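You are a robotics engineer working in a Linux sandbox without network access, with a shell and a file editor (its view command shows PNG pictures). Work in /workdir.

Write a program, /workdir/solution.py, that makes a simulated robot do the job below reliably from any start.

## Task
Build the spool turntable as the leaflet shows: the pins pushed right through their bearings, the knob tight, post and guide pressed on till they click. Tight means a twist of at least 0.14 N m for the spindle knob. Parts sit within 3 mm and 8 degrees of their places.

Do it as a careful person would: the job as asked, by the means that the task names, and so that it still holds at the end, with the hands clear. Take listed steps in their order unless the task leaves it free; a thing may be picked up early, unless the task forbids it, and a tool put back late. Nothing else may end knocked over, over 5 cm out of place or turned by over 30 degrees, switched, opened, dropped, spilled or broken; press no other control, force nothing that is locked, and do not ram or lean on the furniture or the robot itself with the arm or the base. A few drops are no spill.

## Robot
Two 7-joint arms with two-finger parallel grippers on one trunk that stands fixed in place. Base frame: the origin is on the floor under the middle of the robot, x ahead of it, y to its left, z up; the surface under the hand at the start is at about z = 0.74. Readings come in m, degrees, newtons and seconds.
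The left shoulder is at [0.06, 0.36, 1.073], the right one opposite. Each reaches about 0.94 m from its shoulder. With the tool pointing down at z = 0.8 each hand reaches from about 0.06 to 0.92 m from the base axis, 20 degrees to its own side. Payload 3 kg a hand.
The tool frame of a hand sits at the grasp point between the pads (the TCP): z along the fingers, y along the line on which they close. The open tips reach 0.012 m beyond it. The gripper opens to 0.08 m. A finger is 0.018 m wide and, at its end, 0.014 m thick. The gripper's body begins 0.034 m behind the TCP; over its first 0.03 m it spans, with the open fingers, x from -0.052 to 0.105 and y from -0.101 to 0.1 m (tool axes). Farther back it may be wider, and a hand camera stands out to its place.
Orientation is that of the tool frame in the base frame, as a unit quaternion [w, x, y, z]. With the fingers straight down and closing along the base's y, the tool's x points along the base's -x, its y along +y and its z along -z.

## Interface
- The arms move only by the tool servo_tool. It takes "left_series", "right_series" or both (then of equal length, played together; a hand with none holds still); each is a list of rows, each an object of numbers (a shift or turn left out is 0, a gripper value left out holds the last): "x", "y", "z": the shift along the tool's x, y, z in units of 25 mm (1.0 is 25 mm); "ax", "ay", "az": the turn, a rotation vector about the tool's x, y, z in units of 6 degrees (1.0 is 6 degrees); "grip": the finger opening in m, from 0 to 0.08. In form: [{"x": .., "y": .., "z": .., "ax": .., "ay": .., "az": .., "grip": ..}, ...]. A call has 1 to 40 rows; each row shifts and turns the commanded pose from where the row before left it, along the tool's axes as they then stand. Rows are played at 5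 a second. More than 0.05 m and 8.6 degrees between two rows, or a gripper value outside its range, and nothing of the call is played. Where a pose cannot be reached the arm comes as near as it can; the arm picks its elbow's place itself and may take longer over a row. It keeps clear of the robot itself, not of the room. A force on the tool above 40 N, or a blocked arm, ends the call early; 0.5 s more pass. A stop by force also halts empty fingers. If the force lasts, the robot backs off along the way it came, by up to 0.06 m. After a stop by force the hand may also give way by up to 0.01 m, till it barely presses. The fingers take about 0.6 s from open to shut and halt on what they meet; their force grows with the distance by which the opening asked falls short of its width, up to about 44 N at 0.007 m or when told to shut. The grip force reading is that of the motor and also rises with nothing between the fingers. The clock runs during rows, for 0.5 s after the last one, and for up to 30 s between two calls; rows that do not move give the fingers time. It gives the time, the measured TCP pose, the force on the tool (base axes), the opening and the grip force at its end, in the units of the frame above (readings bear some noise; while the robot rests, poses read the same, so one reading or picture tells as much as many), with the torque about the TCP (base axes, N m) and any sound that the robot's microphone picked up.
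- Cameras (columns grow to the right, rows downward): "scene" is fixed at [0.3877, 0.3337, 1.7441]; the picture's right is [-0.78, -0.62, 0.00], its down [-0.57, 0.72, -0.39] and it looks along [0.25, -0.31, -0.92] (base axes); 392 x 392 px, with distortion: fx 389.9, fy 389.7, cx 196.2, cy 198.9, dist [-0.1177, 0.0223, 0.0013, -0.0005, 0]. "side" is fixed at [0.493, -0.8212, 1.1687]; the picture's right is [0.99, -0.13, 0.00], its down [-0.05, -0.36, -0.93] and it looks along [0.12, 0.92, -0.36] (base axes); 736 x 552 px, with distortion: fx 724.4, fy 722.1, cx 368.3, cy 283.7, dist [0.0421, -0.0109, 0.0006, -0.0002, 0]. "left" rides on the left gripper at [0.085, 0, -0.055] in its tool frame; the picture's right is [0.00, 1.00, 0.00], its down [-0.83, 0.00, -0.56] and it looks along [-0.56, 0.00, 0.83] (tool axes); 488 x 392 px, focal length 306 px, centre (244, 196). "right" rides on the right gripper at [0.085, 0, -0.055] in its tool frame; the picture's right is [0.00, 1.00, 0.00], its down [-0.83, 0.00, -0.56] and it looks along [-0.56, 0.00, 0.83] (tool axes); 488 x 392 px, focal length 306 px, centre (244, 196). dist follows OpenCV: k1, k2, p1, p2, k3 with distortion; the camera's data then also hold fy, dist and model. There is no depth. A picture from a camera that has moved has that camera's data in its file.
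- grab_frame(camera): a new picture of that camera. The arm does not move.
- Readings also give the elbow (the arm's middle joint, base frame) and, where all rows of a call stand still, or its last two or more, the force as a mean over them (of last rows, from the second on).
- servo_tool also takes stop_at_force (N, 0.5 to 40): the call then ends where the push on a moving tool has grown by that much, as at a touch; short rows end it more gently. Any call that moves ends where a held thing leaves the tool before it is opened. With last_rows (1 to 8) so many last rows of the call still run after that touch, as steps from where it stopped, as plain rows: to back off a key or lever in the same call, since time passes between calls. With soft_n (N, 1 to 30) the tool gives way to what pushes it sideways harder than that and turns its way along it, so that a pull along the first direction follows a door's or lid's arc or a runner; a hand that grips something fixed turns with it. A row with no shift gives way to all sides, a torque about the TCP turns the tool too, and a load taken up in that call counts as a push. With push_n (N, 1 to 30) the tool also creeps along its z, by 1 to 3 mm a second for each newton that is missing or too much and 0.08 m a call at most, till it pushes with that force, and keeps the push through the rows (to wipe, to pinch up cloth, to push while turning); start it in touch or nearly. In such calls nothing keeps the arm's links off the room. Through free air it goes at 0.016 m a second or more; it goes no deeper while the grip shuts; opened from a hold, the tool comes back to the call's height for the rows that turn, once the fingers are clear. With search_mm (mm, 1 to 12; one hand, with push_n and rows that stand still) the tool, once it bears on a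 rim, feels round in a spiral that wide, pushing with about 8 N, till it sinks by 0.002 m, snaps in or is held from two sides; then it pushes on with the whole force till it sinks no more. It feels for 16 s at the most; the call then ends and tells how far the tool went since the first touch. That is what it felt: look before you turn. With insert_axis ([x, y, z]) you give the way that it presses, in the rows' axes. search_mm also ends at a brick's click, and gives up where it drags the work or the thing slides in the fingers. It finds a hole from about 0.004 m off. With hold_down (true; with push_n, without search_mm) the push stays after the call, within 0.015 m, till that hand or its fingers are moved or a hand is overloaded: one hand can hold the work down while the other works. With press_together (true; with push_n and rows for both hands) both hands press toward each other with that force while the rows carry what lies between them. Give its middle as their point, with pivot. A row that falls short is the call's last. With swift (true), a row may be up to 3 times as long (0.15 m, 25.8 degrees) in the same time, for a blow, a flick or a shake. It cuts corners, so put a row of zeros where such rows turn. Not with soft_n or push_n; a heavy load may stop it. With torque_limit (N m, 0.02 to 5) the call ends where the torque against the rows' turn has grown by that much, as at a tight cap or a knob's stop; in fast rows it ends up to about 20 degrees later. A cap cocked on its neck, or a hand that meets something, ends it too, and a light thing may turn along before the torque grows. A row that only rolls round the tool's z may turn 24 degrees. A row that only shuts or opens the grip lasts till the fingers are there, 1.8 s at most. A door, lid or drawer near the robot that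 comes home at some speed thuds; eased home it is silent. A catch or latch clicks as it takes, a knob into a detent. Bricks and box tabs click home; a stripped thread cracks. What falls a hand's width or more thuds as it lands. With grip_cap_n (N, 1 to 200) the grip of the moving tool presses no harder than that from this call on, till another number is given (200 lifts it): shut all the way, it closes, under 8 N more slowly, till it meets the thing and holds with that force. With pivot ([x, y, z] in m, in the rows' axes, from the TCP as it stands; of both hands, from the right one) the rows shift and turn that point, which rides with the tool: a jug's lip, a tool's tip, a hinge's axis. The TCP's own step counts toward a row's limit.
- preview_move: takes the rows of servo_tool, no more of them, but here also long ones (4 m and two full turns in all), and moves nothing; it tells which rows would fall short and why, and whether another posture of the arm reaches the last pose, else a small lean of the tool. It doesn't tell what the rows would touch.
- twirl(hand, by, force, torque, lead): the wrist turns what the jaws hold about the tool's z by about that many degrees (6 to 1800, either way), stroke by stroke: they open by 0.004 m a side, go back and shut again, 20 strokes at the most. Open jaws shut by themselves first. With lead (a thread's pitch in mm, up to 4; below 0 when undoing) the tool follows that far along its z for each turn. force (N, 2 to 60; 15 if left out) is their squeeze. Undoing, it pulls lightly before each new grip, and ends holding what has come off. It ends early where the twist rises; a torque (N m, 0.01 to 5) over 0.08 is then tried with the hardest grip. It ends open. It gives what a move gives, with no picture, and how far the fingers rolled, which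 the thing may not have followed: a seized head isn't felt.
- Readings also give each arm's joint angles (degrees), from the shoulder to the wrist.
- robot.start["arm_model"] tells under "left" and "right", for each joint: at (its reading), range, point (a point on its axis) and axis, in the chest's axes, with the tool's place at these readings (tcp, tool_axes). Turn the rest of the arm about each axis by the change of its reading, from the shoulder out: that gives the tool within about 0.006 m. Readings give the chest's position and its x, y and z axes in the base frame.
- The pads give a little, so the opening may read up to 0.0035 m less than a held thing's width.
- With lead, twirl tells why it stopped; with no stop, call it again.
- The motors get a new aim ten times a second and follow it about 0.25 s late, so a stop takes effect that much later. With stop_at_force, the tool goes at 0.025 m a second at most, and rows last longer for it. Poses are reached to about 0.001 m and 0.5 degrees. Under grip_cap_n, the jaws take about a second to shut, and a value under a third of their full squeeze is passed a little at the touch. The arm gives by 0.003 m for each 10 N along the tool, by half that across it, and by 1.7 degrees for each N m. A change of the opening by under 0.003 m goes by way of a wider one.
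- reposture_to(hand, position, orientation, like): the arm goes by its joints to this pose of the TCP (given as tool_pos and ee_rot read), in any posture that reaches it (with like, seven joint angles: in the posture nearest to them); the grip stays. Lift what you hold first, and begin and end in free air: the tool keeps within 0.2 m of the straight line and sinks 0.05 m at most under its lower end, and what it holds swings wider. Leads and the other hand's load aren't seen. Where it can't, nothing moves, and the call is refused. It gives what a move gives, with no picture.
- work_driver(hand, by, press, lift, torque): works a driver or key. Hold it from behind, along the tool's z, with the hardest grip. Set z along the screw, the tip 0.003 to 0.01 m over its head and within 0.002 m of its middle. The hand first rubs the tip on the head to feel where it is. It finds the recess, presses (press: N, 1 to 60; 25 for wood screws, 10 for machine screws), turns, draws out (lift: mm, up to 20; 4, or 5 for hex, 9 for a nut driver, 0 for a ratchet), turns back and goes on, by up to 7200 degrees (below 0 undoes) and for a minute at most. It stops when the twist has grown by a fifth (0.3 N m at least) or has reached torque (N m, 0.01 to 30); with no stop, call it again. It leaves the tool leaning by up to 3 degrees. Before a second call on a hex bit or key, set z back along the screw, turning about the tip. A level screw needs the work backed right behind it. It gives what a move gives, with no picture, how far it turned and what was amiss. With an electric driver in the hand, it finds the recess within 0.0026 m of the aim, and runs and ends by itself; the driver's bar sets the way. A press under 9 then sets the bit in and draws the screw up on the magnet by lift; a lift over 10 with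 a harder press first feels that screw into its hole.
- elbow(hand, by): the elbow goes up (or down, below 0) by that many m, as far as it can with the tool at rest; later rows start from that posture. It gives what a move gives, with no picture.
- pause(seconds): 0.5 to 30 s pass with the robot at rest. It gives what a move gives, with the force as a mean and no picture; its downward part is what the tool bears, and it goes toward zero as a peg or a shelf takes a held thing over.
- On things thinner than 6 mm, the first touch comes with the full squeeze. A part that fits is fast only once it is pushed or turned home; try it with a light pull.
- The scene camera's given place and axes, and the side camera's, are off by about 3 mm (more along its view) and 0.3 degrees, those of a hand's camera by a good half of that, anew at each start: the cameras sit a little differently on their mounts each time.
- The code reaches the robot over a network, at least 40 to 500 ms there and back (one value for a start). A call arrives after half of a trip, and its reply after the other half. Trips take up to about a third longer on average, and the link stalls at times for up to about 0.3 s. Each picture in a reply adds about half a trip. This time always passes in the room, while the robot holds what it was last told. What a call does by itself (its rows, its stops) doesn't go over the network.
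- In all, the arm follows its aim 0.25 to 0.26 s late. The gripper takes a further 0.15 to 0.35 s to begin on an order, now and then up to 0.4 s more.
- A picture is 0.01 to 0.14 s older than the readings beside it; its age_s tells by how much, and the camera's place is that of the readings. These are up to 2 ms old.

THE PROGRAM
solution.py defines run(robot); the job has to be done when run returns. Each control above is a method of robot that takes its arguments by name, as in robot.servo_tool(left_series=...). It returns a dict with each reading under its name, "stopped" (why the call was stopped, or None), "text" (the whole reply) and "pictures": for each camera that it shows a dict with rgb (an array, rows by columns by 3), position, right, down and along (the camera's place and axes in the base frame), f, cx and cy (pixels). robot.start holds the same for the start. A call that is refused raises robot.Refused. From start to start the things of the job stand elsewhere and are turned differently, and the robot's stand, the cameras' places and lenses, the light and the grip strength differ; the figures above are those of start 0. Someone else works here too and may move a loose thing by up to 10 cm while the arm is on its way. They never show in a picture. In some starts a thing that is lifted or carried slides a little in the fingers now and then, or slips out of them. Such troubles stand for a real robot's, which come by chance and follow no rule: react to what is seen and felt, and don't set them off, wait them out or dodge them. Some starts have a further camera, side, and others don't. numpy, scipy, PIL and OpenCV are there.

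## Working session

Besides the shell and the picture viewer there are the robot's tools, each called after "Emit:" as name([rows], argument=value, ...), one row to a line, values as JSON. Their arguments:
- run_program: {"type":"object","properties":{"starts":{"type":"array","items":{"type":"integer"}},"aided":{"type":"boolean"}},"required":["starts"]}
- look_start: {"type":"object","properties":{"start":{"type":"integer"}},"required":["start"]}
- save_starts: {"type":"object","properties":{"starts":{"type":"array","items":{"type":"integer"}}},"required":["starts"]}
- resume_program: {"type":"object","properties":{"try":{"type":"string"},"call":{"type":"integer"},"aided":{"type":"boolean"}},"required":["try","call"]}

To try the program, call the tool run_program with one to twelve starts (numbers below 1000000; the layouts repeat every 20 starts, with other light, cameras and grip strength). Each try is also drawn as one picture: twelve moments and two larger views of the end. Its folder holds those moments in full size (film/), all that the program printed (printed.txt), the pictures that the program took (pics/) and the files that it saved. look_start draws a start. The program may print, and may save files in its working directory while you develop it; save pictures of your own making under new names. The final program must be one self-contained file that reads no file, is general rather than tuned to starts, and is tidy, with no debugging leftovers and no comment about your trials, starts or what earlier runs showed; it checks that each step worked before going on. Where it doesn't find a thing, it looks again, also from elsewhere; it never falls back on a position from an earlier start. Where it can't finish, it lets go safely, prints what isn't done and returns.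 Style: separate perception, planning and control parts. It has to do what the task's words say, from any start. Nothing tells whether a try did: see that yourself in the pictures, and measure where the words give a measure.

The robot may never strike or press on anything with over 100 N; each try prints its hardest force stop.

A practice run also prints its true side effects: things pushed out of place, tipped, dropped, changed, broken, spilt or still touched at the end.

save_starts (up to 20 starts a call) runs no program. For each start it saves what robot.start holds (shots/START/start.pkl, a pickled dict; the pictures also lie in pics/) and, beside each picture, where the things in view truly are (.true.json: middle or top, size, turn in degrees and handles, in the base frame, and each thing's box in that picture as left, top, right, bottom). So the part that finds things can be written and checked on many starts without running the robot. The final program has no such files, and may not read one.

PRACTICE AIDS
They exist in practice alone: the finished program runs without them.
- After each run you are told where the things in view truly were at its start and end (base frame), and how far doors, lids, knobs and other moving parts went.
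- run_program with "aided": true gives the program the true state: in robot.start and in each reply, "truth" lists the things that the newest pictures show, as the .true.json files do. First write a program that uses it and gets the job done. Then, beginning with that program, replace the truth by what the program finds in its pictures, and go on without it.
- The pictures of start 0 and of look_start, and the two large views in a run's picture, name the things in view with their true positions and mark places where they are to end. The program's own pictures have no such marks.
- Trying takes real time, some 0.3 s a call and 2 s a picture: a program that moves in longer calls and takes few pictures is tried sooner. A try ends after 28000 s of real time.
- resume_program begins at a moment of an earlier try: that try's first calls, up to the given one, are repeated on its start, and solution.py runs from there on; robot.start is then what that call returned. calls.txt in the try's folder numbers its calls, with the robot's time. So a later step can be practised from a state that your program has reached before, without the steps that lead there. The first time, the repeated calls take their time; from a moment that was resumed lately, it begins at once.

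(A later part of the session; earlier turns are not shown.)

```bash
cd /workdir; cat dev/src/a_geometry.py dev/src/b_shapes.py dev/src/c_camera.py
```

```text
import copy
import functools
import itertools
from dataclasses import dataclass, replace

import cv2
import numpy as np
from scipy.spatial import cKDTree
from scipy.spatial.transform import Rotation

MM = 0.001
X, Y, Z = np.eye(3)


# ======================================================================================
# Geometry
# ======================================================================================

def unit(v):
    return v / np.maximum(np.linalg.norm(v, axis=-1, keepdims=True), 1e-12)


def turn(axis, degrees):
    return Rotation.from_rotvec(np.radians(degrees) * np.asarray(axis, float)).as_matrix()


def rotvec(matrix):
    return Rotation.from_matrix(matrix).as_rotvec()


def heading(v):
    return float(np.degrees(np.arctan2(v[1], v[0])))


def wrap(degrees, period=360.0):
    return (degrees + period / 2) % period - period / 2


def angle_between(a, b):
    return float(np.degrees(np.arccos(np.clip(unit(a) @ unit(b), -1, 1))))


def swing(a, b):
    """The smallest rotation that takes direction a to direction b."""
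    axis = np.cross(a, b)
    if np.linalg.norm(axis) < 1e-9:
        axis = np.cross(a, X if abs(unit(a)[0]) < 0.9 else Y)
    return turn(unit(axis), angle_between(a, b))


class Pose:
    """A rigid placement: position p and rotation matrix R."""

    def __init__(self, p=(0, 0, 0), R=None):
        self.p = np.array(p, float)
        self.R = np.eye(3) if R is None else np.array(R, float)

    def __matmul__(self, other):
        return Pose(self.p + self.R @ other.p, self.R @ other.R)

    def __call__(self, points):
        return np.asarray(points, float) @ self.R.T + self.p

    def inv(self):
        return Pose(-self.R.T @ self.p, self.R.T)

    def shifted(self, offset):
        return Pose(self.p + offset, self.R)

    def raised(self, millimetres):
        return self.shifted(millimetres * MM * Z)

    def nudged(self, step):
        """Shifted by step[:3] and turned in place by step[3:] (radians), in the outer axes."""
        return Pose(self.p + step[:3], Rotation.from_rotvec(step[3:]).as_matrix() @ self.R)

    def spun(self, degrees):
        """Turned in place about the vertical."""
        return Pose(self.p, turn(Z, degrees) @ self.R)

    def righted(self, pivot, up=Z):
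        """Swung about one of its points till its z lies along up."""
        R = swing(self.z, up) @ self.R
        return Pose(self(pivot) - R @ pivot, R)

    def toward(self, other, share):
        return self.nudged(share * np.r_[other.p - self.p, rotvec(other.R @ self.R.T)])

    def gap(self, other):
        """Distance (m) and angle (degrees) to another pose."""
        return (float(np.linalg.norm(other.p - self.p)),
                float(np.degrees(np.linalg.norm(rotvec(self.R.T @ other.R)))))

    x = property(lambda self: self.R[:, 0])
    y = property(lambda self: self.R[:, 1])
    z = property(lambda self: self.R[:, 2])
    yaw = property(lambda self: wrap(heading(self.y) - 90))


def at(x=0.0, y=0.0, z=0.0, yaw=0.0):
    """An upright pose, given in mm and degrees."""
    return Pose(np.array([x, y, z]) * MM, turn(Z, yaw))


def slab(origin, direction, half):
    """Where rays enter and leave the layer from -half to half."""
    direction = np.where(np.abs(direction) < 1e-12, 1e-12, direction)
    a, b = (-half - origin) / direction, (half - origin) / direction
    return np.minimum(a, b), np.maximum(a, b)


def circle_span(origin, direction, radius):
    """Where rays enter and leave an endless cylinder about z (an empty span if they miss)."""
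    a = np.maximum((direction[:, :2] ** 2).sum(1), 1e-15)
    b = (origin[:, :2] * direction[:, :2]).sum(1)
    disc = b * b - a * ((origin[:, :2] ** 2).sum(1) - radius ** 2)
    root = np.sqrt(np.maximum(disc, 0))
    return np.where(disc > 0, (-b - root) / a, 1.0), np.where(disc > 0, (-b + root) / a, -1.0)


SKIN = 0.15 * MM


def sample_count(length):
    return int(np.clip(2.07 * np.sqrt(length / MM) + 0.17 * length / MM, 3, 140))


def line_samples(a, b):
    n = sample_count(np.linalg.norm(b - a))
    share = (np.arange(n)[:, None] + 1.0) / (n + 1)
    return a + share * (b - a), np.tile(unit(b - a), (n, 1))


class Tube:
    """A cylinder, maybe bored, from low to high along an axis through a point (all in mm)."""

    def __init__(self, radius, low, high, bore=0.0, through=(0, 0, 0), axis=Z, rims=(-1, 1)):
        self.radius, self.bore, self.half = radius * MM, bore * MM, (high - low) / 2 * MM
        self.pose = Pose((np.array(through, float) + axis * (low + high) / 2) * MM, swing(Z, axis))
        self.rims = rims

    def ring(self, radius, side, count):
        a = (np.arange(count) + 0.5) * 2 * np.pi / count
        points = np.c_[radius * np.cos(a), radius * np.sin(a), np.full(count, side * self.half)]
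        return points, np.c_[-np.sin(a), np.cos(a), np.zeros(count)]

    def edges(self, eye):
        found = [self.ring(r, side, sample_count(2 * np.pi * r) + 8)
                 for r in (self.radius, self.bore) if r for side in self.rims]
        reach = np.hypot(eye[0], eye[1])
        if self.half > 1.1 * MM and reach > self.radius:
            for side in (-1, 1):
                a = np.arctan2(eye[1], eye[0]) + side * np.arccos(self.radius / reach)
                flank = self.radius * np.array([np.cos(a), np.sin(a), 0])
                found.append(line_samples(flank - self.half * Z, flank + self.half * Z))
        return found

    def blocks(self, origin, direction, grow):
        near, far = slab(origin[:, 2], direction[:, 2], max(self.half + grow, 1e-6))
        a, b = circle_span(origin, direction, self.radius + grow)
        near, far = np.maximum(np.maximum(near, a), 0), np.minimum(np.minimum(far, b), 1)
        hit = near < far
        if self.bore > max(grow, 0):
            a, b = circle_span(origin, direction, self.bore - grow)
            hit &= ~((a <= near) & (far <= b))
        return hit

    def hull(self):
        return np.vstack([self.ring(self.radius, side, 20)[0] for side in (-1, 1)])


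class Box:
    """A block between the given bounds (mm)."""

    def __init__(self, xs, ys, zs):
        bounds = np.sort(np.array([xs, ys, zs], float)) * MM
        self.half = (bounds[:, 1] - bounds[:, 0]) / 2
        self.pose = Pose(bounds.mean(1))

    def edges(self, eye):
        return [line_samples(a, b) for a, b in itertools.combinations(self.hull(), 2)
                if np.count_nonzero(a != b) == 1]

    def blocks(self, origin, direction, grow):
        near, far = slab(origin, direction, self.half + grow)
        return np.maximum(near.max(1), 0) < np.minimum(far.min(1), 1)

    def hull(self):
        return np.array(list(itertools.product((-1, 1), repeat=3))) * self.half


class Wire:
    """A bare straight edge between two points (mm)."""

    def __init__(self, a, b):
        self.ends, self.pose = np.array([a, b], float) * MM, Pose()

    def edges(self, eye):
        return [line_samples(*self.ends)]

    def blocks(self, origin, direction, grow):
        return np.zeros(len(origin), bool)

    def hull(self):
        return self.ends


def placed(solids, pose):
    """Copies of the solids, moved as a group."""
    copies = [copy.copy(solid) for solid in solids]
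    for solid in copies:
        solid.pose = pose @ solid.pose
    return copies


class Shape:
    """A rigid body made of tubes and boxes."""

    def __init__(self, solids):
        self.solids = solids
        self.hulls = [s.pose(s.hull()) for s in solids]
        self.points = np.vstack(self.hulls)
        self.middle = (self.points.min(0) + self.points.max(0)) / 2

    def core(self):
        """The solids that look the same however the body is turned about z."""
        return Shape([s for s in self.solids if isinstance(s, Tube)
                      and s.pose.z[2] > 0.99 and np.hypot(*s.pose.p[:2]) < 0.1 * MM])

    def edges(self, eye):
        """Points and tangents along all edges and outlines for an eye, in the body's frame."""
        points, tangents = [], []
        for solid in self.solids:
            for p, t in solid.edges(solid.pose.inv()(eye)):
                points.append(solid.pose(p))
                tangents.append(t @ solid.pose.R.T)
        return np.vstack(points), np.vstack(tangents)

    def hides(self, points, eye, grow=-SKIN):
        hidden = np.zeros(len(points), bool)
        for solid in self.solids:
            back = solid.pose.inv()
            local = back(points)
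            hidden |= solid.blocks(local, back(eye) - local, grow)
        return hidden


# ======================================================================================
# The kit and the gripper (mm). A part's frame lies on the floor under it, with z up.
# ======================================================================================

FORK_ANGLES = (60, 180, 300)
FORK_RADIUS = 52.1
AXLE_HEIGHT = 22.0
DISC_TOP = 7.7
SOCKET_RADIUS = 122.05
PIN_LENGTH = 34.8


def base_solids():
    solids = [Tube(77.9, 0, DISC_TOP, rims=(1,)),
              Wire((77, -15.85, DISC_TOP), (131, -15.85, DISC_TOP)),
              Wire((77, 15.85, DISC_TOP), (131, 15.85, DISC_TOP)),
              Wire((138, -10, DISC_TOP), (138, 10, DISC_TOP)),
              Tube(10.85, DISC_TOP, 20.8, 5.2, through=(SOCKET_RADIUS, 0, 0)),
              Tube(8.85, DISC_TOP, 30.4), Tube(3.8, 30.4, 63.7)]
    fork = []
    for side in (-1, 1):
        low, high = sorted((FORK_RADIUS + side * 4.1, FORK_RADIUS + side * 10.37))
        fork += [Tube(7.35, low, high, 4.8, through=(0, 0, AXLE_HEIGHT), axis=X),
                 Box((low, high), (-6.35, 6.35), (DISC_TOP, 17)),
                 Box((FORK_RADIUS - 4, FORK_RADIUS + 4), (side * 10, side * 12.45),
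                     (DISC_TOP, 15.4))]
    return solids + [solid for angle in FORK_ANGLES for solid in placed(fork, at(yaw=angle))]


def around(solids, step):
    return [solid for angle in range(0, 360, step) for solid in placed(solids, at(yaw=angle))]


@dataclass(frozen=True)
class Colour:
    hue: float
    spread: float
    palest: float
    richest: float = 1.0


CREAM, GREY = Colour(42, 15, 0.09, 0.4), Colour(0, 180, 0.0, 0.2)
RED, ORANGE, YELLOW = Colour(-2, 13, 0.3), Colour(22, 9, 0.4), Colour(44, 9, 0.45)
GREEN, TEAL = Colour(131, 20, 0.25), Colour(188, 15, 0.3)


@dataclass(frozen=True, eq=False)
class Part:
    """A kind of part, as it stands or lies: how it looks and how it is taken."""
    name: str
    shape: Shape
    colour: Colour
    period: float           # it looks the same after so many degrees about z; 0 if round
    grip_point: tuple       # where the TCP goes
    width: float            # what the jaws read when they hold it
    grip_step: float = 15   # degrees between the ways round that the jaws can take it
    grip_phase: float = 0
    coloured: float = 0.6   # the least share of its outline that shows its colour
    roundish: bool = True   # its round core alone is enough to find it by
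    slants: tuple = (0,)    # degrees about its y at which to look for it

    @property
    def outline(self):
        return self.shape.core if self.roundish else self.shape


BEARING_SOLIDS = [Tube(10.85, -3.5, 3.5, 4.25), Tube(9.3, -3.5, 3.5, 5.7)]
BASE = Part("base", Shape(base_solids()), CREAM, 360, (0, 0, 67.5), 7.5, coloured=0.4)
ROLLER = Part("fork bearing", Shape(placed(BEARING_SOLIDS, Pose(11 * MM * Z, turn(X, 90)))),
              RED, 180, (0, 0, 22), 6.8, 180, coloured=0.04, roundish=False)
FAR_ROLLER = replace(ROLLER, colour=GREY, coloured=0.3)
BEARING = Part("hub bearing", Shape(placed(BEARING_SOLIDS, at(z=3.5))),
               RED, 0, (0, 0, 13), 21.5, coloured=0.08)
PIN = Part("pin", Shape([Box((-6.65, 6.65), (-6.85, 6.85), (0.35, 13.65)),
                         Tube(3.8, 6.65, 26, through=(0, 0, 7), axis=X),
                         Tube(2.4, 26, 28, through=(0, 0, 7), axis=X, rims=(1,))]),
           YELLOW, 360, (-3, 0, 14.5), 13.3, 180, roundish=False)
PLATTER = Part("platter", Shape([Tube(80, 0, 4.8, 43, rims=(1,)), Tube(17.9, 4.8, 13, 5.5, rims=()),
                                 Tube(17.9, 13, 20, 12.3, rims=(1,))]
                                + around([Box((17, 43), (-4, 4), (4, 4.8))], 60)),
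               TEAL, 60, (0, 0, 21), 35.4, 60, 30)
COLLAR = Part("collar", Shape([Tube(25.5, 0.3, 13.7, 18.8)]), ORANGE, 0, (0, 0, 15), 50.4)
KNOB = Part("knob", Shape([Tube(13.1, 0, 12.9, 4.15)]
                          + around([Box((12.6, 14.8), (-2.7, 2.7), (0, 12.9))], 45)),
            GREEN, 45, (0, 0, 15.5), 28.8, 45, 22.5)
POST = Part("post", Shape([Tube(7.5, 13.3, 49.8), Tube(5, 49.8, 61.8), Tube(5, 1.2, 13.3)]),
            GREY, 0, (0, 0, 44), 14.1)
GUIDE = Part("guide", Shape([Tube(9.4, 0.2, 16.6),
                             Tube(8.85, -3.85, 3.85, 4.6, through=(0, 0, 23.3), axis=X)]),
             RED, 180, (0, 0, 30), 7.5, 180, 90, roundish=False)



def toppled(radius, waist):
    """The pose of a part that has fallen toward -x, in a frame under its waist (mm)."""
    return Pose(radius * MM * Z, turn(Y, -90)) @ at(z=-waist)


def on_its_side(part, pose, width):
    return Part(part.name, Shape(placed(part.shape.solids, pose)), part.colour, 360,
                (0, 0, 14.5), width, 180, roundish=False, slants=(0, 20))


TOPPLED_POST = toppled(7.5, 31.5)
FALLEN = {ROLLER: replace(BEARING, name=ROLLER.name),
          POST: on_its_side(POST, TOPPLED_POST, POST.width),
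          GUIDE: on_its_side(GUIDE, toppled(9.4, 12), 18.2)}


def pad_edges(opening):
    """The straight edges of the finger pads that a hand's camera sees, in the tool frame."""
    wires = []
    for side in (-1, 1):
        def y(outward):
            return side * (opening / MM / 2 + outward)
        wires += [Wire((8.83, y(0.5), 9.1), (8.83, y(5), 9.1)),
                  Wire((8.83, y(5), 9.1), (8.83, y(9.4), 9.1)),
                  Wire((8.83, y(9.4), 9.1), (8.83, y(9.4), -5.8)),
                  Wire((8.83, y(14.3), 9.1), (8.83, y(14.3), -5.8)),
                  Wire((-8.83, y(0), -5.83), (-8.83, y(8), -5.83)),
                  Wire((-8.83, y(0.1), -5.8), (-8.83, y(0.1), 0))]
    return wires


def finger_shape(opening):
    """The fingers as solids that hide what lies behind them, in the tool frame."""
    half, solids = opening / MM / 2, []
    for side in (-1, 1):
        solids.append(Box((-8.8, 8.8), (side * half, side * (half + 14.3)), (-6, 9.3)))
        solids.append(Box((-5.5, 5.5), (side * half, side * (half + 14.3)), (9, 12)))
        for step in range(4):
            solids.append(Box((-9.3 - step / 2, 9.3 + step / 2),
                              (side * (half + 7.5 + 2.3 * step), side * (half + 17.5 + 3 * step)),
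                              (-6 - 4.5 * step, -10.5 - 4.5 * step)))
    return Shape(solids)


# ======================================================================================
# Perception: cameras and edge fitting
# ======================================================================================

LOOK = unit(np.array([-0.085, 0, 0.125]))
NOMINAL_MOUNT = Pose((0.085, 0, -0.055), np.array([Y, np.cross(LOOK, Y), LOOK]).T)
DIRECTIONS = 8


def stated_camera(picture):
    axes = np.array([picture["right"], picture["down"], picture["along"]], float).T
    return Pose(picture["position"], Rotation.from_matrix(axes).as_matrix())


def weakest_way(merits, normals):
    """The mean merit of edge points, weighted toward the direction in which it is lowest."""
    angles = np.arange(DIRECTIONS) * np.pi / DIRECTIONS
    facing = (np.c_[np.cos(angles), np.sin(angles)] @ normals.T) ** 4 + 1e-6
    return np.tensordot(facing / facing.sum(1, keepdims=True), merits, 1).min(0)


class View:
    """One picture from a hand's camera, with the pose of the tool when it was taken."""

    def __init__(self, picture, opening, mount=NOMINAL_MOUNT, cast=1.0):
        self.rgb = np.asarray(picture["rgb"])
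        self.focal = float(picture["f"])
        self.centre = np.array([picture["cx"], picture["cy"]]) - 0.5
        self.size = np.array(self.rgb.shape[1::-1])
        self.tool = stated_camera(picture) @ NOMINAL_MOUNT.inv()
        self.opening, self.fingers, self.held = opening, finger_shape(opening), []
        self.recalibrate(mount, cast)

    def recalibrate(self, mount, cast):
        self.mount = mount
        self.smooth = cv2.GaussianBlur((self.rgb / cast).astype(np.float32), (0, 0), 0.6)

    @property
    def camera(self):
        return self.tool @ self.mount

    def project(self, points):
        local = self.camera.inv()(points)
        return local[..., :2] / np.maximum(local[..., 2:], 1e-3) * self.focal + self.centre

    def rays(self, pixels):
        flat = (np.asarray(pixels) - self.centre) / self.focal
        return flat @ self.camera.R[:, :2].T + self.camera.z

    def on_level(self, pixels, height):
        """The points at that height which show at the pixels."""
        eye, rays = self.camera.p, self.rays(pixels)
        return eye + rays * (height - eye[2]) / np.minimum(rays[..., 2:], -1e-3)

    def hsv(self):
        return cv2.cvtColor(self.smooth, cv2.COLOR_RGB2HSV)

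    def mask(self, colour):
        hue, richness, light = np.moveaxis(self.hsv, 2, 0)
        return ((np.abs(wrap(hue - colour.hue)) <= colour.spread) & (light > 12)
                & (richness >= colour.palest) & (richness <= colour.richest))

    def covered(self, pixels, shape, pose, grow=0.0):
        """Which of the pixels a body covers."""
        back, eye = pose.inv(), self.camera.p
        return shape.hides(back(eye + self.rays(pixels)), back(eye), grow)

    def shows(self, points, others=()):
        """Which points are in the picture and behind neither the fingers nor other bodies."""
        pixels, eye = self.project(points), self.camera.p
        seen = (pixels > 4).all(1) & (pixels < self.size - 5).all(1)
        for shape, pose, grow in [(self.fingers, self.tool, 0.3 * MM)] + [
                (shape, pose, -SKIN) for shape, pose in [*others, *self.held]]:
            back = pose.inv()
            seen[seen] = ~shape.hides(back(points[seen]), back(eye), grow)
        return seen

    def visible_edges(self, shape, pose, others=()):
        """Edge points of a body that the picture shows: place, pixel and the edge's normal."""
        eye = pose.inv()(self.camera.p)
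        points, tangents = shape.edges(eye)
        keep = ~shape.hides(points, eye)
        keep[keep] = self.shows(pose(points[keep]), others)
        places = pose(points[keep])
        pixels = self.project(places)
        along = unit(self.project(pose(points[keep] + 1e-4 * tangents[keep])) - pixels)
        return places, pixels, np.c_[-along[:, 1], along[:, 0]]

    def nearest_edges(self, pixels, normals, reach):
        """How far along each normal the picture has an edge (pixels), and how strong it is."""
        steps = np.arange(-reach - 1.5, reach + 1.51, 0.5)
        across = pixels[:, None] + steps[None, :, None] * normals[:, None]
        along = np.c_[-normals[:, 1], normals[:, 0]][:, None]
        profile = 0
        for offset in (-0.8, 0, 0.8):
            grid = (across + offset * along).astype(np.float32)
            profile = profile + cv2.remap(self.smooth, grid[..., 0], grid[..., 1],
                                          cv2.INTER_CUBIC, borderMode=cv2.BORDER_REPLICATE) / 3
        slope = np.linalg.norm(profile[:, 2:] - profile[:, :-2], axis=2)
        before, middle, after, steps = slope[:, :-2], slope[:, 1:-1], slope[:, 2:], steps[2:-2]
        merit = ((middle >= after) & (middle > before)) * np.sqrt(middle) * np.exp(
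            -0.5 * (steps / (0.7 * reach)) ** 2)
        best = np.arange(len(pixels)), merit.argmax(1)
        a, b, c = before[best], middle[best], after[best]
        found = merit[best] > 0
        offset = steps[best[1]] + 0.25 * (a - c) / np.minimum(a - 2 * b + c, -1e-6)
        return np.where(found, offset, 0), b * found

    def edge_maps(self):
        """For each direction, how clearly every pixel lies on an edge across it (0 to 1)."""
        dx = cv2.Sobel(self.smooth, -1, 1, 0, scale=0.125)
        dy = cv2.Sobel(self.smooth, -1, 0, 1, scale=0.125)
        whole = np.sqrt((dx ** 2 + dy ** 2).sum(2)) + 1e-3
        maps = []
        for a in np.arange(DIRECTIONS) * np.pi / DIRECTIONS:
            slope = np.linalg.norm(np.cos(a) * dx + np.sin(a) * dy, axis=2)
            maps.append((slope / whole) ** 4 * slope ** 2 / (slope ** 2 + 8.0 ** 2))
        return np.array(maps, np.float32)

    def edge_merit(self, pixels, normals):
        """How clearly each edge point lies on a like edge at each of its trial pixels."""
        which = np.round(np.arctan2(normals[:, 1], normals[:, 0]) / np.pi * DIRECTIONS)
        cells = np.clip(np.round(pixels).astype(int), 0, self.size - 1)
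        return self.edge_maps[which.astype(int)[:, None] % DIRECTIONS, cells[..., 1], cells[..., 0]]

    def best_shift(self, pixels, normals, reach):
        """The shift in the picture that lays edge points on edges best, and how well."""
        shifts = np.mgrid[-reach:reach + 1, -reach:reach + 1].reshape(2, -1).T
        merits = weakest_way(self.edge_merit(np.round(pixels).astype(int)[:, None] + shifts,
                                             normals), normals)
        return shifts[merits.argmax()], float(merits.max())


def leeway(x, y, z, roll, pitch, yaw, axes=np.eye(3)):
    """Weights that let a fit stray by about so many mm and degrees along the given axes."""
    spread = np.maximum(np.r_[np.array([x, y, z]) * MM, np.radians([roll, pitch, yaw])], 1e-7)
    frame = np.kron(np.eye(2), axes)
    return frame @ np.diag(spread ** -2) @ frame.T


def fit_pose(shape, start, views, weights, reaches=(4, 3, 2, 1.5, 1.5), others=()):
    """Move a body till its edges lie on those of the pictures.

    Gives the pose and the share of the visible edge points that found an edge.
    """
    pose, support = start, 0.0
    for reach in reaches:
        rows, gaps, strengths = [], [], []
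        for view in views:
            places, pixels, normals = view.visible_edges(shape, pose, others)
            if len(places) < 8:
                continue
            gap, strength = view.nearest_edges(pixels, normals, reach)
            local = view.camera.inv()(places)
            pull = np.c_[normals, -(normals * local[:, :2]).sum(1) / local[:, 2]]
            pull = (pull * view.focal / local[:, 2:]) @ view.camera.R.T
            rows.append(np.c_[pull, np.cross(places - pose.p, pull)])
            gaps.append(gap)
            strengths.append(strength)
        if not rows:
            return pose, 0.0
        rows, gaps, strengths = np.vstack(rows), np.concatenate(gaps), np.concatenate(strengths)
        home = np.r_[start.p - pose.p, rotvec(start.R @ pose.R.T)]
        step = np.zeros(6)
        for _ in range(6):
            trust = np.clip((strengths - 2) / 15, 0, 1) / (
                1 + ((gaps - rows @ step) / (0.25 * reach)) ** 2)
            step = np.linalg.solve(rows.T @ (rows * trust[:, None]) + weights,
                                   rows.T @ (trust * gaps) + weights @ home)
        pose = pose.nudged(step)
        support = float(np.mean((np.abs(gaps - rows @ step) < 0.8) & (strengths > 4)))
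    return pose, support


def colour_cast(view):
    """The camera's tint, from the pale things in its picture."""
    pixels = view.smooth.reshape(-1, 3)
    light = pixels.mean(1)
    pale = (light > np.median(light)) & (np.ptp(pixels, axis=1) < 0.3 * light)
    return np.median(pixels[pale] / light[pale, None], axis=0) if pale.any() else np.ones(3)


def find_mount(views):
    """Where the camera really sits on its gripper, from where its pictures show the pads."""
    lens = Pose(NOMINAL_MOUNT.p)
    pads = Shape(placed(pad_edges(views[0].opening), lens.inv()))
    own = [copy.copy(view) for view in views]
    for view in own:
        view.tool, view.mount, view.fingers = Pose(), NOMINAL_MOUNT, pads
    starts = []
    for view in own:
        tries = []
        for depth in np.arange(-8, 8.1, 1.0) * MM:
            pose = lens.shifted(depth * unit(-lens.p))
            _, pixels, normals = view.visible_edges(pads, pose)
            shift, merit = view.best_shift(pixels, normals, 28)
            tries.append((merit, pose.shifted(NOMINAL_MOUNT.R[:, :2] @ shift * 0.093 / view.focal)))
        starts.append(max(tries, key=lambda t: t[0])[1])
    weights = leeway(3, 3, 3, 0.1, 0.1, 0.2, NOMINAL_MOUNT.R)
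    pose, support = max((fit_pose(pads, start, own, weights, (3, 2, 1.5, 1.5)) for start in starts),
                        key=lambda fit: fit[1])
    return lens @ pose.inv() @ NOMINAL_MOUNT, support
```

```bash
cd /workdir; cat dev/src/d_find.py
```

```text
# ======================================================================================
# Perception: finding things
# ======================================================================================

@dataclass
class Sighting:
    pose: Pose
    score: float
    part: Part = None


def colour_share(view, part, pose, others=()):
    """The share of a body's unhidden outline in which the picture has the part's colour."""
    corners = view.project(pose(part.shape.points))
    low, high = np.clip([corners.min(0), corners.max(0)], 0, view.size - 1)
    pixels = np.stack(np.meshgrid(*np.linspace(low, high, 24).T), -1).reshape(-1, 2)
    inside = view.covered(pixels, part.shape, pose, -0.5 * MM)
    for shape, place in [(view.fingers, view.tool), *others]:
        inside &= ~view.covered(pixels, shape, place)
    columns, rows = np.round(pixels[inside]).astype(int).T
    return float(view.mask(part.colour)[rows, columns].mean()) if inside.sum() > 10 else 0.0


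def rate(view, part, pose):
    """How well a picture bears out a part that lies in the open at this pose (0 to 1)."""
    _, pixels, normals = view.visible_edges(part.shape, pose)
    if len(pixels) < 15 or colour_share(view, part, pose) < part.coloured:
        return 0.0
    gaps, strengths = view.nearest_edges(pixels, normals, 1.5)
    found = pixels + gaps[:, None] * normals
    clear = np.sqrt(view.edge_merit(found[:, None], normals)[:, 0])
    merit = weakest_way(clear * (np.abs(gaps) < 1) * (strengths > 0), normals)
    return float(merit * min(1, view.shows(pose(part.shape.points)).mean() / 0.8))


def slide_onto_edges(view, shape, pose, reach):
    """The level shift of a body that lays its edges on those of the picture best."""
    _, pixels, normals = view.visible_edges(shape, pose)
    if len(pixels) < 15:
        return Sighting(pose, 0.0)
    shift, merit = view.best_shift(pixels, normals, reach)
    middle = pose(shape.solids[0].pose.p)
    return Sighting(pose.shifted(view.on_level(view.project(middle) + shift, middle[2]) - middle),
                    merit)


def best(sightings):
    return max(sightings, key=lambda sighting: sighting.score)


def distinct(sightings, apart=12 * MM):
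    kept = []
    for sighting in sorted(sightings, key=lambda sighting: -sighting.score):
        if all(sighting.pose.gap(other.pose)[0] > apart for other in kept):
            kept.append(sighting)
    return kept


def detect(view, part, floor, wanted):
    """All places in a picture that look like the part, best first. wanted(point) narrows them."""
    tile = 25
    marks = view.mask(part.colour)
    if part.colour == GREY:
        marks &= view.edge_maps.max(0) > 0.4
    if part.colour != CREAM:
        marks = cv2.dilate(cv2.medianBlur(marks.astype(np.uint8), 3), np.ones((tile, tile)))
    marks = cv2.morphologyEx(marks.astype(np.uint8), cv2.MORPH_CLOSE, np.ones((tile, tile)))
    seeds = np.argwhere(marks[tile // 2::tile, tile // 2::tile])[:, ::-1] * tile + tile // 2
    middle = part.shape.solids[0].pose.p
    outline = part.outline
    ways = [turn(Z, yaw) @ turn(Y, slant) for slant in part.slants
            for yaw in ([0] if part.roundish else range(0, part.period, 20))]
    rough = [best(slide_onto_edges(view, outline, Pose(spot - middle, way), tile // 2 + 1)
                  for way in ways)
             for spot in view.on_level(seeds, floor + middle[2]) if wanted(spot)]
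    span = np.hypot(*part.shape.points[:, :2].T).max()
    yaws = np.arange(0, max(part.period, 1), min(np.degrees(5 * MM / span), 7.5))
    found = []
    for guess in distinct(rough, 4 * MM)[:4 if span > 0.05 else 18]:
        pose = slide_onto_edges(view, outline, guess.pose, 6).pose
        pose = best(slide_onto_edges(view, part.shape, pose.spun(yaw), 3) for yaw in yaws).pose
        pose, _ = fit_pose(part.shape, pose, [view], leeway(5, 5, 2, 0, 0, 8 * bool(part.period)),
                           (3, 2, 1.5))
        if wanted(pose.p):
            found.append(Sighting(pose, rate(view, part, pose), part))
    return distinct(found)


def lies_on(point, shape, pose):
    """Whether a point is within a body's outline as seen from above."""
    spot = pose.inv()(point) * (1, 1, 0)
    return bool(shape.hides(spot[None], spot + Z, 6 * MM)[0])


def refine(sighting, views):
    """Place a part that lies in the open from two pictures, the first of which showed it."""
    part, (first, second) = sighting.part, views
    middle = sighting.pose(part.shape.middle)
    along_sight = [sighting.pose.shifted(first.on_level(first.project(middle), level) - middle)
                   for level in middle[2] + np.arange(-8, 8.1, 2) * MM]
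    start = max(along_sight, key=lambda one: slide_onto_edges(second, part.shape, one, 3).score)
    start = max((start.spun(yaw) for yaw in np.arange(0, max(part.period, 1), 7.5)),
                key=lambda one: sum(slide_onto_edges(view, part.shape, one, 4).score
                                    for view in views))

    def fit(pose, tilt):
        pose, _ = fit_pose(part.shape, pose, views,
                           leeway(5, 5, 5, tilt, tilt, 8 * bool(part.period)))
        return Sighting(pose, np.sqrt(rate(first, part, pose) * rate(second, part, pose)), part)
    level = fit(start.righted(part.shape.middle), 0)
    leaning = best(fit(level.pose.righted(part.shape.middle, start.z + 0.2 * way), 12)
                   for way in (Z, X, -X, Y, -Y))
    return leaning if leaning.score > level.score + 0.1 else level


def fit_held(view, part, grip):
    """Where a part sits between the fingers now, given where it sat (poses in the tool frame)."""
    def fit(slide, *play):
        pose, support = fit_pose(part.shape, view.tool @ at(z=slide) @ grip, [view],
                                 leeway(*play, view.tool.R), (3, 2, 1.5, 1.5))
        return Sighting(view.tool.inv() @ pose, support)
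    still = fit(0, 0.5, 0.4, 0.1, 0, 0, 0)
    if part is ROLLER:  # seen edge on, it shows too little to tell how deep it sits
        return still
    slid = best(fit(slide, 0.15, 0.4, 2, 0, 1.5, 0) for slide in np.arange(-3, 8, 1.5))
    drift, slide = (still.pose.p - grip.p)[0] / MM, (slid.pose.p - grip.p)[2] / MM
    has_slid = abs(slide) > 1.4 and slid.score > still.score + 0.08 - 0.03 * drift ** 2
    return slid if has_slid else still


def follow(shape, pose, views):
    """Refit a body that stands on the table and may have been nudged since it was at this pose."""
    places, _, normals = (values[::2] for values in views[0].visible_edges(shape, pose))
    if len(places) < 15:
        return Sighting(pose, 0.0)
    span = np.arange(-12, 12.1, 0.75) * MM
    shifts = np.array(list(itertools.product(span, span, [0])))
    starts = []
    for turned in map(pose.spun, np.arange(-7.5, 7.6, 1.5)):
        pixels = views[0].project((turned @ pose.inv())(places)[:, None] + shifts)
        merits = weakest_way(views[0].edge_merit(pixels, normals), normals)
        starts.append(Sighting(turned.shifted(shifts[merits.argmax()]), merits.max()))
    return best(Sighting(*fit_pose(shape, start, views, leeway(3, 3, 0, 0, 0, 2), (3, 2, 1.5, 1.5)))
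                for start in (pose, best(starts).pose))


def shows_at(view, part, seat, play):
    """Whether a picture shows a part within 3 mm of its seat; the fit may stray by play (mm)."""
    found = best(Sighting(*fit_pose(part.shape, seat @ at(yaw=yaw), [view],
                                    leeway(*play, 0, 0, 5, seat.R)))
                 for yaw in (range(0, part.period, 9) if part is KNOB else [0]))
    return found.score > 0.52 and found.pose.gap(seat)[0] < 3 * MM


def clutter(view, floor, known=()):
    """Points on the floor where the picture shows an edge, but for those of the known bodies."""
    light = np.log(cv2.medianBlur(view.rgb, 5).mean(2, dtype=np.float32) + 10)
    light = cv2.GaussianBlur(light, (0, 0), 1)
    slope = np.hypot(cv2.Sobel(light, -1, 1, 0), cv2.Sobel(light, -1, 0, 1)) / 8
    pixels = np.argwhere(slope[::2, ::2] > 0.05)[:, ::-1] * 2
    for shape, pose in [(view.fingers, view.tool), *known]:
        pixels = pixels[~view.covered(pixels, shape, pose, 2.8 * MM)]
    return view.on_level(pixels, floor + 4 * MM)


def unusable_ground(views, litter, base):
    """A grid of points over all but the bare table that the pictures show round the base."""
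    span = np.arange(-0.9, 0.9, 6 * MM)
    grid = base.p + list(itertools.product(span, span, [0]))
    bare = (np.any([view.shows(grid) for view in views], axis=0)
            & (cKDTree(litter[:, :2]).query(grid[:, :2])[0] > 5 * MM))
    regions = cv2.connectedComponents(bare.reshape(len(span), -1).astype(np.uint8),
                                      connectivity=4)[1].ravel()
    beside = regions[bare & (np.abs(np.linalg.norm(grid - base.p, axis=1) - 92 * MM) < 6 * MM)]
    table = [region for region in set(beside) if np.mean(beside == region) > 0.2]
    return grid[~np.isin(regions, table)]


def stereo_points(first, second):
    """Corners of one picture, placed in space by where a like picture shows them."""
    greys = [view.smooth.mean(2) for view in (first, second)]
    patch = np.stack(np.meshgrid(np.arange(-4, 5), np.arange(-4, 5)), -1).reshape(-1, 2)

    def patches(grey, pixels):
        grid = (pixels[:, None] + patch).astype(np.float32)
        values = cv2.remap(grey, grid[..., 0], grid[..., 1], cv2.INTER_LINEAR)
        return unit(values - values.mean(1, keepdims=True))

    points = []
    for corner in cv2.goodFeaturesToTrack(greys[0], 900, 0.01, 4):
        line = first.camera.p + first.rays(corner) / np.linspace(1.2, 6, 500)[:, None]
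        likeness = patches(greys[1], second.project(line)) @ patches(greys[0], corner)[0]
        if likeness.max() > 0.88:
            points.append(line[likeness.argmax()])
    return np.reshape(points, (-1, 3))


class Leaflet:
    """The sheet that leans behind the work, with the room under it, as an obstacle."""

    WIDTH = 0.42

    def __init__(self, points):
        self.origin = points.mean(0)
        normal = np.linalg.svd(points - self.origin)[2][2]
        self.normal = normal * np.sign(normal[2])
        self.across = unit(np.cross(Z, self.normal))
        printed = np.percentile((points - self.origin) @ self.across, (1, 99))
        self.ends = printed + np.array([-1, 1]) * np.clip(self.WIDTH - np.ptp(printed), 0.02, 0.08)

    def clearances(self, points):
        offsets = points - self.origin
        spread = offsets @ self.across
        return np.max([offsets @ self.normal, self.ends[0] - spread, spread - self.ends[1]], axis=0)

    def hides(self, point, eye):
        """Whether the line of sight to a point passes through the sheet."""
        return self.clearances(np.linspace(point, eye, 20)).min() < -5 * MM


def find_leaflet(views, table):
    """The leaning plane that holds most of what stands out above the table, if there is one."""
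    points = np.vstack([stereo_points(*pair) for pair in zip(views, views[1:])])
    points = points[points[:, 2] > table + 0.02]
    sheet = points[:0]
    for yaw, lean in itertools.product(range(-50, 51, 2), range(20, 41, 4)):
        depths = points @ (turn(Z, yaw) @ turn(Y, lean) @ X)
        near = np.abs(depths[:, None] - depths) < 5 * MM
        if len(points) and near.sum(1).max() > len(sheet):
            sheet = points[near[near.sum(1).argmax()]]
    return Leaflet(sheet) if len(sheet) >= 30 else None
```

```bash
cd /workdir; cat dev/src/e_plan.py dev/src/f_hand.py
```

```text
# ======================================================================================
# Planning
# ======================================================================================

TABLE = 0.74
TALLEST = 92 * MM
KNOB_TORQUE = 0.26
HAND_BODY = Shape([Box((-24, 24), (-104, 104), (-33.5, -100)),
                   Box((0, 110), (-20, 20), (-46, -100)), Box((-56, 0), (-22, 22), (-43, -100))])
WRIST = Shape([Tube(60, -290, -110)])
HAND_POINTS = np.vstack([HAND_BODY.points, WRIST.points, finger_shape(0.06).points])
LYING_PLACE = at(x=130)


@dataclass(frozen=True)
class Step:
    """One part's place in the turntable."""
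    name: str
    part: Part
    seat: Pose          # where the part ends up, in the base's frame
    lead: tuple         # the way from there to where it is just clear, in its own frame (mm)
    ledge: float = 0.0  # the height at which the fingertips land on the work (mm)
    slack: float = 2.0  # how much too high the hand may be stopped with the part going in (mm)


STEPS = [
    *(Step(f"bearing {n} in its fork", ROLLER, at(yaw=angle) @ at(FORK_RADIUS, 0, 10.5, 90),
           (0, 0, 27), ledge=29.4, slack=6) for n, angle in enumerate(FORK_ANGLES, 1)),
    *(Step(f"pin {n} through its bearing", PIN, at(yaw=angle) @ at(69.6, 0, 15, 180), (-28, 0, 0))
      for n, angle in enumerate(FORK_ANGLES, 1)),
    Step("platter on the spindle", PLATTER, at(z=32.3), (0, 0, 36)),
    Step("bearing in the hub", BEARING, at(z=46.2), (0, 0, 23), ledge=52.3),
    Step("collar over the hub", COLLAR, at(z=37.2), (0, 0, 19)),
    Step("knob tight on the spindle", KNOB, at(z=53.7), (0, 0, 15), slack=1.5),
    Step("post clicked into its socket", POST, at(SOCKET_RADIUS, 0, 7.8), (0, 0, 17), slack=7),
    Step("guide clicked onto the post", GUIDE, at(SOCKET_RADIUS, 0, 58.3), (0, 0, 17), slack=7)]


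def pointing_down(point, yaw=0.0, lean=0.0):
    """A tool pose with the fingers down; with a lean, the camera looks down more steeply."""
    return Pose(point, turn(Z, yaw) @ turn(Y, 180 + lean))


def viewpoint(target, distance, yaw=0.0, lean=0.0):
    """The tool pose at which its camera looks at a point from that distance."""
    tool = pointing_down(target, yaw, lean)
    return tool.shifted(-tool.R @ NOMINAL_MOUNT(distance * Z))


def survey_poses(side, round_number):
    """Viewpoints that cover one half of the table; each round looks from other places."""
    xs, ys = (((0.46, 0.68), (0.14, 0.41)), ((0.36, 0.55, 0.74), (0.05, 0.29, 0.52)))[
        round_number % 2]
    return [viewpoint((x, side * y, TABLE), 0.28, -side * 12 * (round_number % 4), 20)
            for n, y in enumerate(ys) for x in (xs if n % 2 == 0 else xs[::-1])]


class Arm:
    """What one arm can do with its tool pointing down."""

    NEAREST, FARTHEST, TWIST = 0.28, 0.77, 135

    def __init__(self, start, name):
        model = start["arm_model"][name]
        self.shoulder = np.add(start["chest position"], model["point"][0])
        self.side = int(np.sign(self.shoulder[1]))
        self.middle = np.mean(model["range"][-1]) * np.sign(model["axis"][-1][2])
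        self.rest = pointing_down(self.shoulder + (0.3, 0.17 * self.side, -0.03))

    def outreach(self, tool):
        """The level way from the shoulder to the wrist."""
        return (tool((0, 0, -0.21)) - self.shoulder) * (1, 1, 0)

    def overreach(self, tool):
        """How far the wrist is beyond its easy range; below 0 if it is too close."""
        reach = np.linalg.norm(self.outreach(tool))
        return reach - np.clip(reach, self.NEAREST, self.FARTHEST)

    def twist(self, tool):
        """How far the last joint is from the middle of its range, anticlockwise."""
        return wrap(tool.yaw - heading(self.outreach(tool)) - self.middle)

    def sweep(self, start, goal):
        """Poses along a straight move that turns the way the last joint can."""
        spin = (self.twist(goal) - self.twist(start)
                + heading(self.outreach(goal)) - heading(self.outreach(start)))
        unspun = Pose(goal.p, turn(Z, -spin) @ goal.R)
        distance, lean = start.gap(unspun)
        count = int(max(distance / 0.04, np.hypot(spin, lean) / 8)) + 1
        return [start.toward(unspun, share).nudged(np.r_[0, 0, 0, np.radians(share * spin) * Z])
                for share in np.arange(1, count + 1) / count]


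class Planner:
    """Chooses tool poses and routes that are in easy reach and clear of the leaflet."""

    def __init__(self):
        self.leaflet = None

    def clearance(self, tool):
        return self.leaflet.clearances(tool(HAND_POINTS)).min() if self.leaflet else 1.0

    def cramp(self, arm, tool):
        """0 for a pose with room to spare, about 1 where it gets tight and more beyond."""
        return ((arm.overreach(tool) / 0.015) ** 2
                + (max(abs(arm.twist(tool)) - arm.TWIST, 0) / 10) ** 2
                + (max(0.025 - self.clearance(tool), 0) / 0.012) ** 2)

    def cost(self, arm, tool):
        return self.cramp(arm, tool) + 0.2 * (tool.yaw / 180) ** 2 + 0.1 * (
            arm.twist(tool) / 180) ** 2

    def eased(self, arm, tool):
        """A pose like this one that is in easy reach and clear of the leaflet."""
        tool = tool.shifted(-arm.overreach(tool) * unit(arm.outreach(tool)))
        while self.clearance(tool) < 0.025:
            tool = tool.shifted(5 * MM * self.leaflet.normal)
        return tool

    def route(self, arm, start, goal, height):
        """Up to that height, across and down to the goal."""
        up, over = (pose.shifted(max(height - pose.p[2], 0) * Z) for pose in (start, goal))
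        return [up, *(self.eased(arm, pose) for pose in arm.sweep(up, over)), over, goal]

    def best_seat(self, arm, step, base, grip):
        """Of the like ways to seat a part held so, the easiest and its cost."""
        def cost(seat):
            tool = base @ seat @ at(*step.lead) @ grip.inv()
            if step.part is KNOB:
                return self.cramp(arm, tool) + abs(arm.twist(tool) - arm.TWIST) / 180
            return self.cost(arm, tool)
        seat = min((step.seat @ at(yaw=yaw) for yaw in range(0, 360, step.part.period or 15)),
                   key=cost)
        return seat, cost(seat)

    def best_grasp(self, arm, part, pose, obstacles, litter, later_cost):
        """The tool pose at which to take a part.

        The hand's body stays above the obstacle points, if need be with a slight tilt or a higher
        grip, and the fingers stay beside the litter points. later_cost(grip) tells how hard it
        will be to use the part when it is held so.
        """
        pose, options = pose.righted(part.shape.middle), []
        for yaw in np.arange(part.grip_phase, 360, part.grip_step):
            upright = pose @ pointing_down(np.array(part.grip_point) * MM, yaw)
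            near = np.abs(upright.inv()(litter)) / MM
            trodden = (near[:, 0] < 13) & (np.abs(near[:, 1] - part.width / 2 - 12) < 12)
            cost = (self.cost(arm, upright) + later_cost(upright.inv() @ pose)
                    + 0.03 * trodden.sum())
            for rise, tilt in itertools.product(range(6), (0, -6, 6)):
                tool = upright.raised(rise) @ Pose(R=turn(X, tilt))
                fouls = HAND_BODY.hides(tool.inv()(obstacles), 10 * Z, 0).any()
                options.append((cost + 0.4 * rise + 0.15 * abs(tilt) + 20 * fouls, tool))
        return min(options, key=lambda option: option[0])[1]

    def free_site(self, arm, unusable, obstacles):
        """A place on the table with room, along its x, for the hand to lean over low."""
        tree = cKDTree(unusable)

        def under(site, points, length, half_width):
            x, y, _ = site.inv()(points).T / MM
            return np.count_nonzero((x > -30) & (x < length) & (np.abs(y) < half_width))

        def cost(site):
            near = unusable[tree.query_ball_point(site(70 * MM * X), 0.15)]
            tools = [place @ pointing_down(20 * MM * Z, lean=lean)
                     for place, lean in ((site @ LYING_PLACE, 0), (site, 60), (site, 0))]
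            return (sum(self.cost(arm, tool) for tool in tools) + 0.1 * under(site, near, 165, 35)
                    + 0.01 * under(site, near, 150, 110) + 0.2 * under(site, obstacles, 180, 120))
        return min((at(x, arm.side * y, TABLE / MM, yaw) @ at(x=-70)
                    for x in range(340, 781, 20) for y in range(0, 601, 20)
                    for yaw in range(0, 360, 30)), key=cost)

    def base_shift(self, base, work, litter):
        """The least slide of the base over free table that gives the arms room for the work.

        work lists (arm, step) for what is still to be done.
        """
        def cost(shift):
            moved = base.shifted(shift)
            worst = max(min(self.cramp(arm, moved @ step.seat @ at(*step.lead) @ pointing_down(
                np.array(step.part.grip_point) * MM, step.part.grip_phase + yaw))
                for yaw in (0, 180)) for arm, step in work)
            swept = np.count_nonzero(footprint(moved, litter) & ~footprint(base, litter))
            return worst + np.linalg.norm(shift) / 0.03 + 0.5 * shift.any() + 0.03 * swept
        return min([np.zeros(3)] + [length * turn(Z, way) @ X for way in range(0, 360, 20)
                                    for length in np.arange(0.015, 0.14, 0.015)], key=cost)


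def footprint(base, points):
    """Which of the points lie under the base or just beside it."""
    x, y, _ = base.inv()(points).T / MM
    return (np.hypot(x, y) < 88) | ((x > 0) & (x < 148) & (np.abs(y) < 26))


# ======================================================================================
# Control
# ======================================================================================

WIDE_OPEN = 0.08
TIP = 12 * MM
GIVE = 0.3 * MM


class Setback(Exception):
    """Something went wrong that another attempt may mend."""


class Impasse(Exception):
    """The job cannot go on."""


@dataclass
class Load:
    part: Part
    grip: Pose      # the part's pose in the tool frame
    origin: Pose    # where it was taken from
    failures: int = 0


def rows_along(start, poses, stride):
    """Servo rows of at most that stride which lead from start through the poses."""
    rows = []
    for goal in poses:
        distance, angle = start.gap(goal)
        count = int(max(distance / stride, angle / 8.5)) + 1
        stops = [start.toward(goal, n / count) for n in range(count + 1)]
        for before, after in zip(stops, stops[1:]):
            change = before.inv() @ after
            values = np.r_[change.p / 0.025, np.degrees(rotvec(change.R)) / 6]
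            rows.append(dict(zip(("x", "y", "z", "ax", "ay", "az"), values.tolist())))
        start = goal
    return rows


class Hand:
    """One arm with its gripper and camera."""

    def __init__(self, robot, name):
        self.robot, self.name, self.reply = robot, name, robot.start
        self.arm = Arm(robot.start, name)
        self.mount, self.cast, self.bias = NOMINAL_MOUNT, 1.0, np.zeros(3)
        self.aim = self.pose
        self.load, self.clicked = None, False

    def reading(self, what):
        return self.reply[f"{self.name}_{what}"]

    @property
    def pose(self):
        orientation = Rotation.from_quat(np.roll(self.reading("ee_rot"), -1))
        return Pose(self.reading("tool_pos") + self.bias, orientation.as_matrix())

    @property
    def width(self):
        return self.reading("width")

    @property
    def has_lost_load(self):
        return bool(self.load) and self.width < 0.5 * self.load.part.width * MM

    @property
    def travel_height(self):
        """The height at which the fingers and their load pass over everything on the table."""
        hang = self.load.grip(self.load.part.shape.points)[:, 2].max() if self.load else 0
        return TABLE + TALLEST + max(hang, TIP)

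    def look(self):
        """A new picture. Its camera data place the tool better than the readings do."""
        picture = self.robot.grab_frame(camera=self.name)["pictures"][self.name]
        view = View(picture, self.width, self.mount, self.cast)
        change = view.tool.p - self.pose.p
        self.bias, self.aim = self.bias + change, self.aim.shifted(change)
        return view

    def play(self, rows, **options):
        """Play servo rows. Tells whether they were stopped early."""
        for first in range(0, len(rows), 40):
            try:
                self.reply = self.robot.servo_tool(
                    **{f"{self.name}_series": rows[first:first + 40]}, **options)
            except self.robot.Refused as refusal:
                self.aim = self.pose
                raise Setback(f"a move was refused ({refusal})") from refusal
            self.clicked |= any(sound in str(self.reply.get("heard"))
                                for sound in ("snap", "click"))
            if self.reply["stopped"]:
                return True
        return False

    def move(self, *poses, stride=0.045, opening=None):
        """Go through the poses in free air."""
        rows = rows_along(self.aim, poses, stride)
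        if opening is not None:
            rows[0]["grip"] = opening
        trust = min(0.3 + self.aim.gap(poses[-1])[0] / 0.15, 1)
        if self.play(rows):
            self.aim = self.pose
            raise Setback(self.reply["stopped"])
        miss, askew = poses[-1].gap(self.pose)
        self.aim = Pose(poses[-1].toward(self.pose, trust if miss < 2.5 * MM else 1).p,
                        poses[-1].toward(self.pose, 0.3 if askew < 1.5 else 1).R)

    def settle(self, goal):
        """Go to a pose close by, and correct what the arm misses it by."""
        for _ in range(3):
            self.move(goal, stride=0.01)
            if self.pose.gap(goal)[0] < 0.8 * MM:
                return
        if self.pose.gap(goal)[0] > 4 * MM:
            raise Setback("the hand does not get to where it is sent")

    def probe(self, goal, force=3.0, stride=1.2 * MM):
        """Go slowly toward a pose. Tells whether a touch, felt twice at one place, ended it."""
        touch = None
        for _ in range(5):
            start = self.aim
            if not self.play(rows_along(start, [goal], stride), stop_at_force=force):
                self.aim = goal
                return False
            if "as much as was asked" not in self.reply["stopped"]:
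                self.aim = self.pose
                raise Setback(self.reply["stopped"])
            way = goal.p - start.p
            self.aim = start.toward(goal, np.clip((self.pose.p - start.p) @ way / (way @ way + 1e-9),
                                                  0, 1))
            if touch and touch.gap(self.pose)[0] < 1 * MM:
                break
            touch = self.pose
        return True

    def bear_down(self, force, rows, **options):
        """Play rows while pushing along the fingers, then ease off. Tells what stopped them."""
        self.play(rows, push_n=force, **options)
        stopped, pushing = self.reply["stopped"] or "", self.reading("wrist_force")[2]
        self.aim = self.pose
        if pushing > 1.5:
            self.play([{"z": -pushing * GIVE / 0.025}])
        return stopped

    def roll(self, degrees):
        """Turn the tool clockwise about its fingers, in free air."""
        count = int(abs(degrees) / 23) + 1
        self.play([{"az": degrees / count / 6}] * count)
        self.aim = self.pose

    def set_opening(self, opening):
        self.play([{"grip": float(np.clip(opening, 0, WIDE_OPEN))}])

    def grasp(self, width):
        """Shut the jaws on a thing about so wide, without a blow. Gives their opening (mm)."""
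        for margin in (2.5, 6):
            self.set_opening((width + margin) * MM)
            self.set_opening(0)
            if self.reading("grasp_force") > 15:
                break
        return self.width / MM

    def release(self):
        self.set_opening(self.width + 9 * MM)
        self.load = None
```

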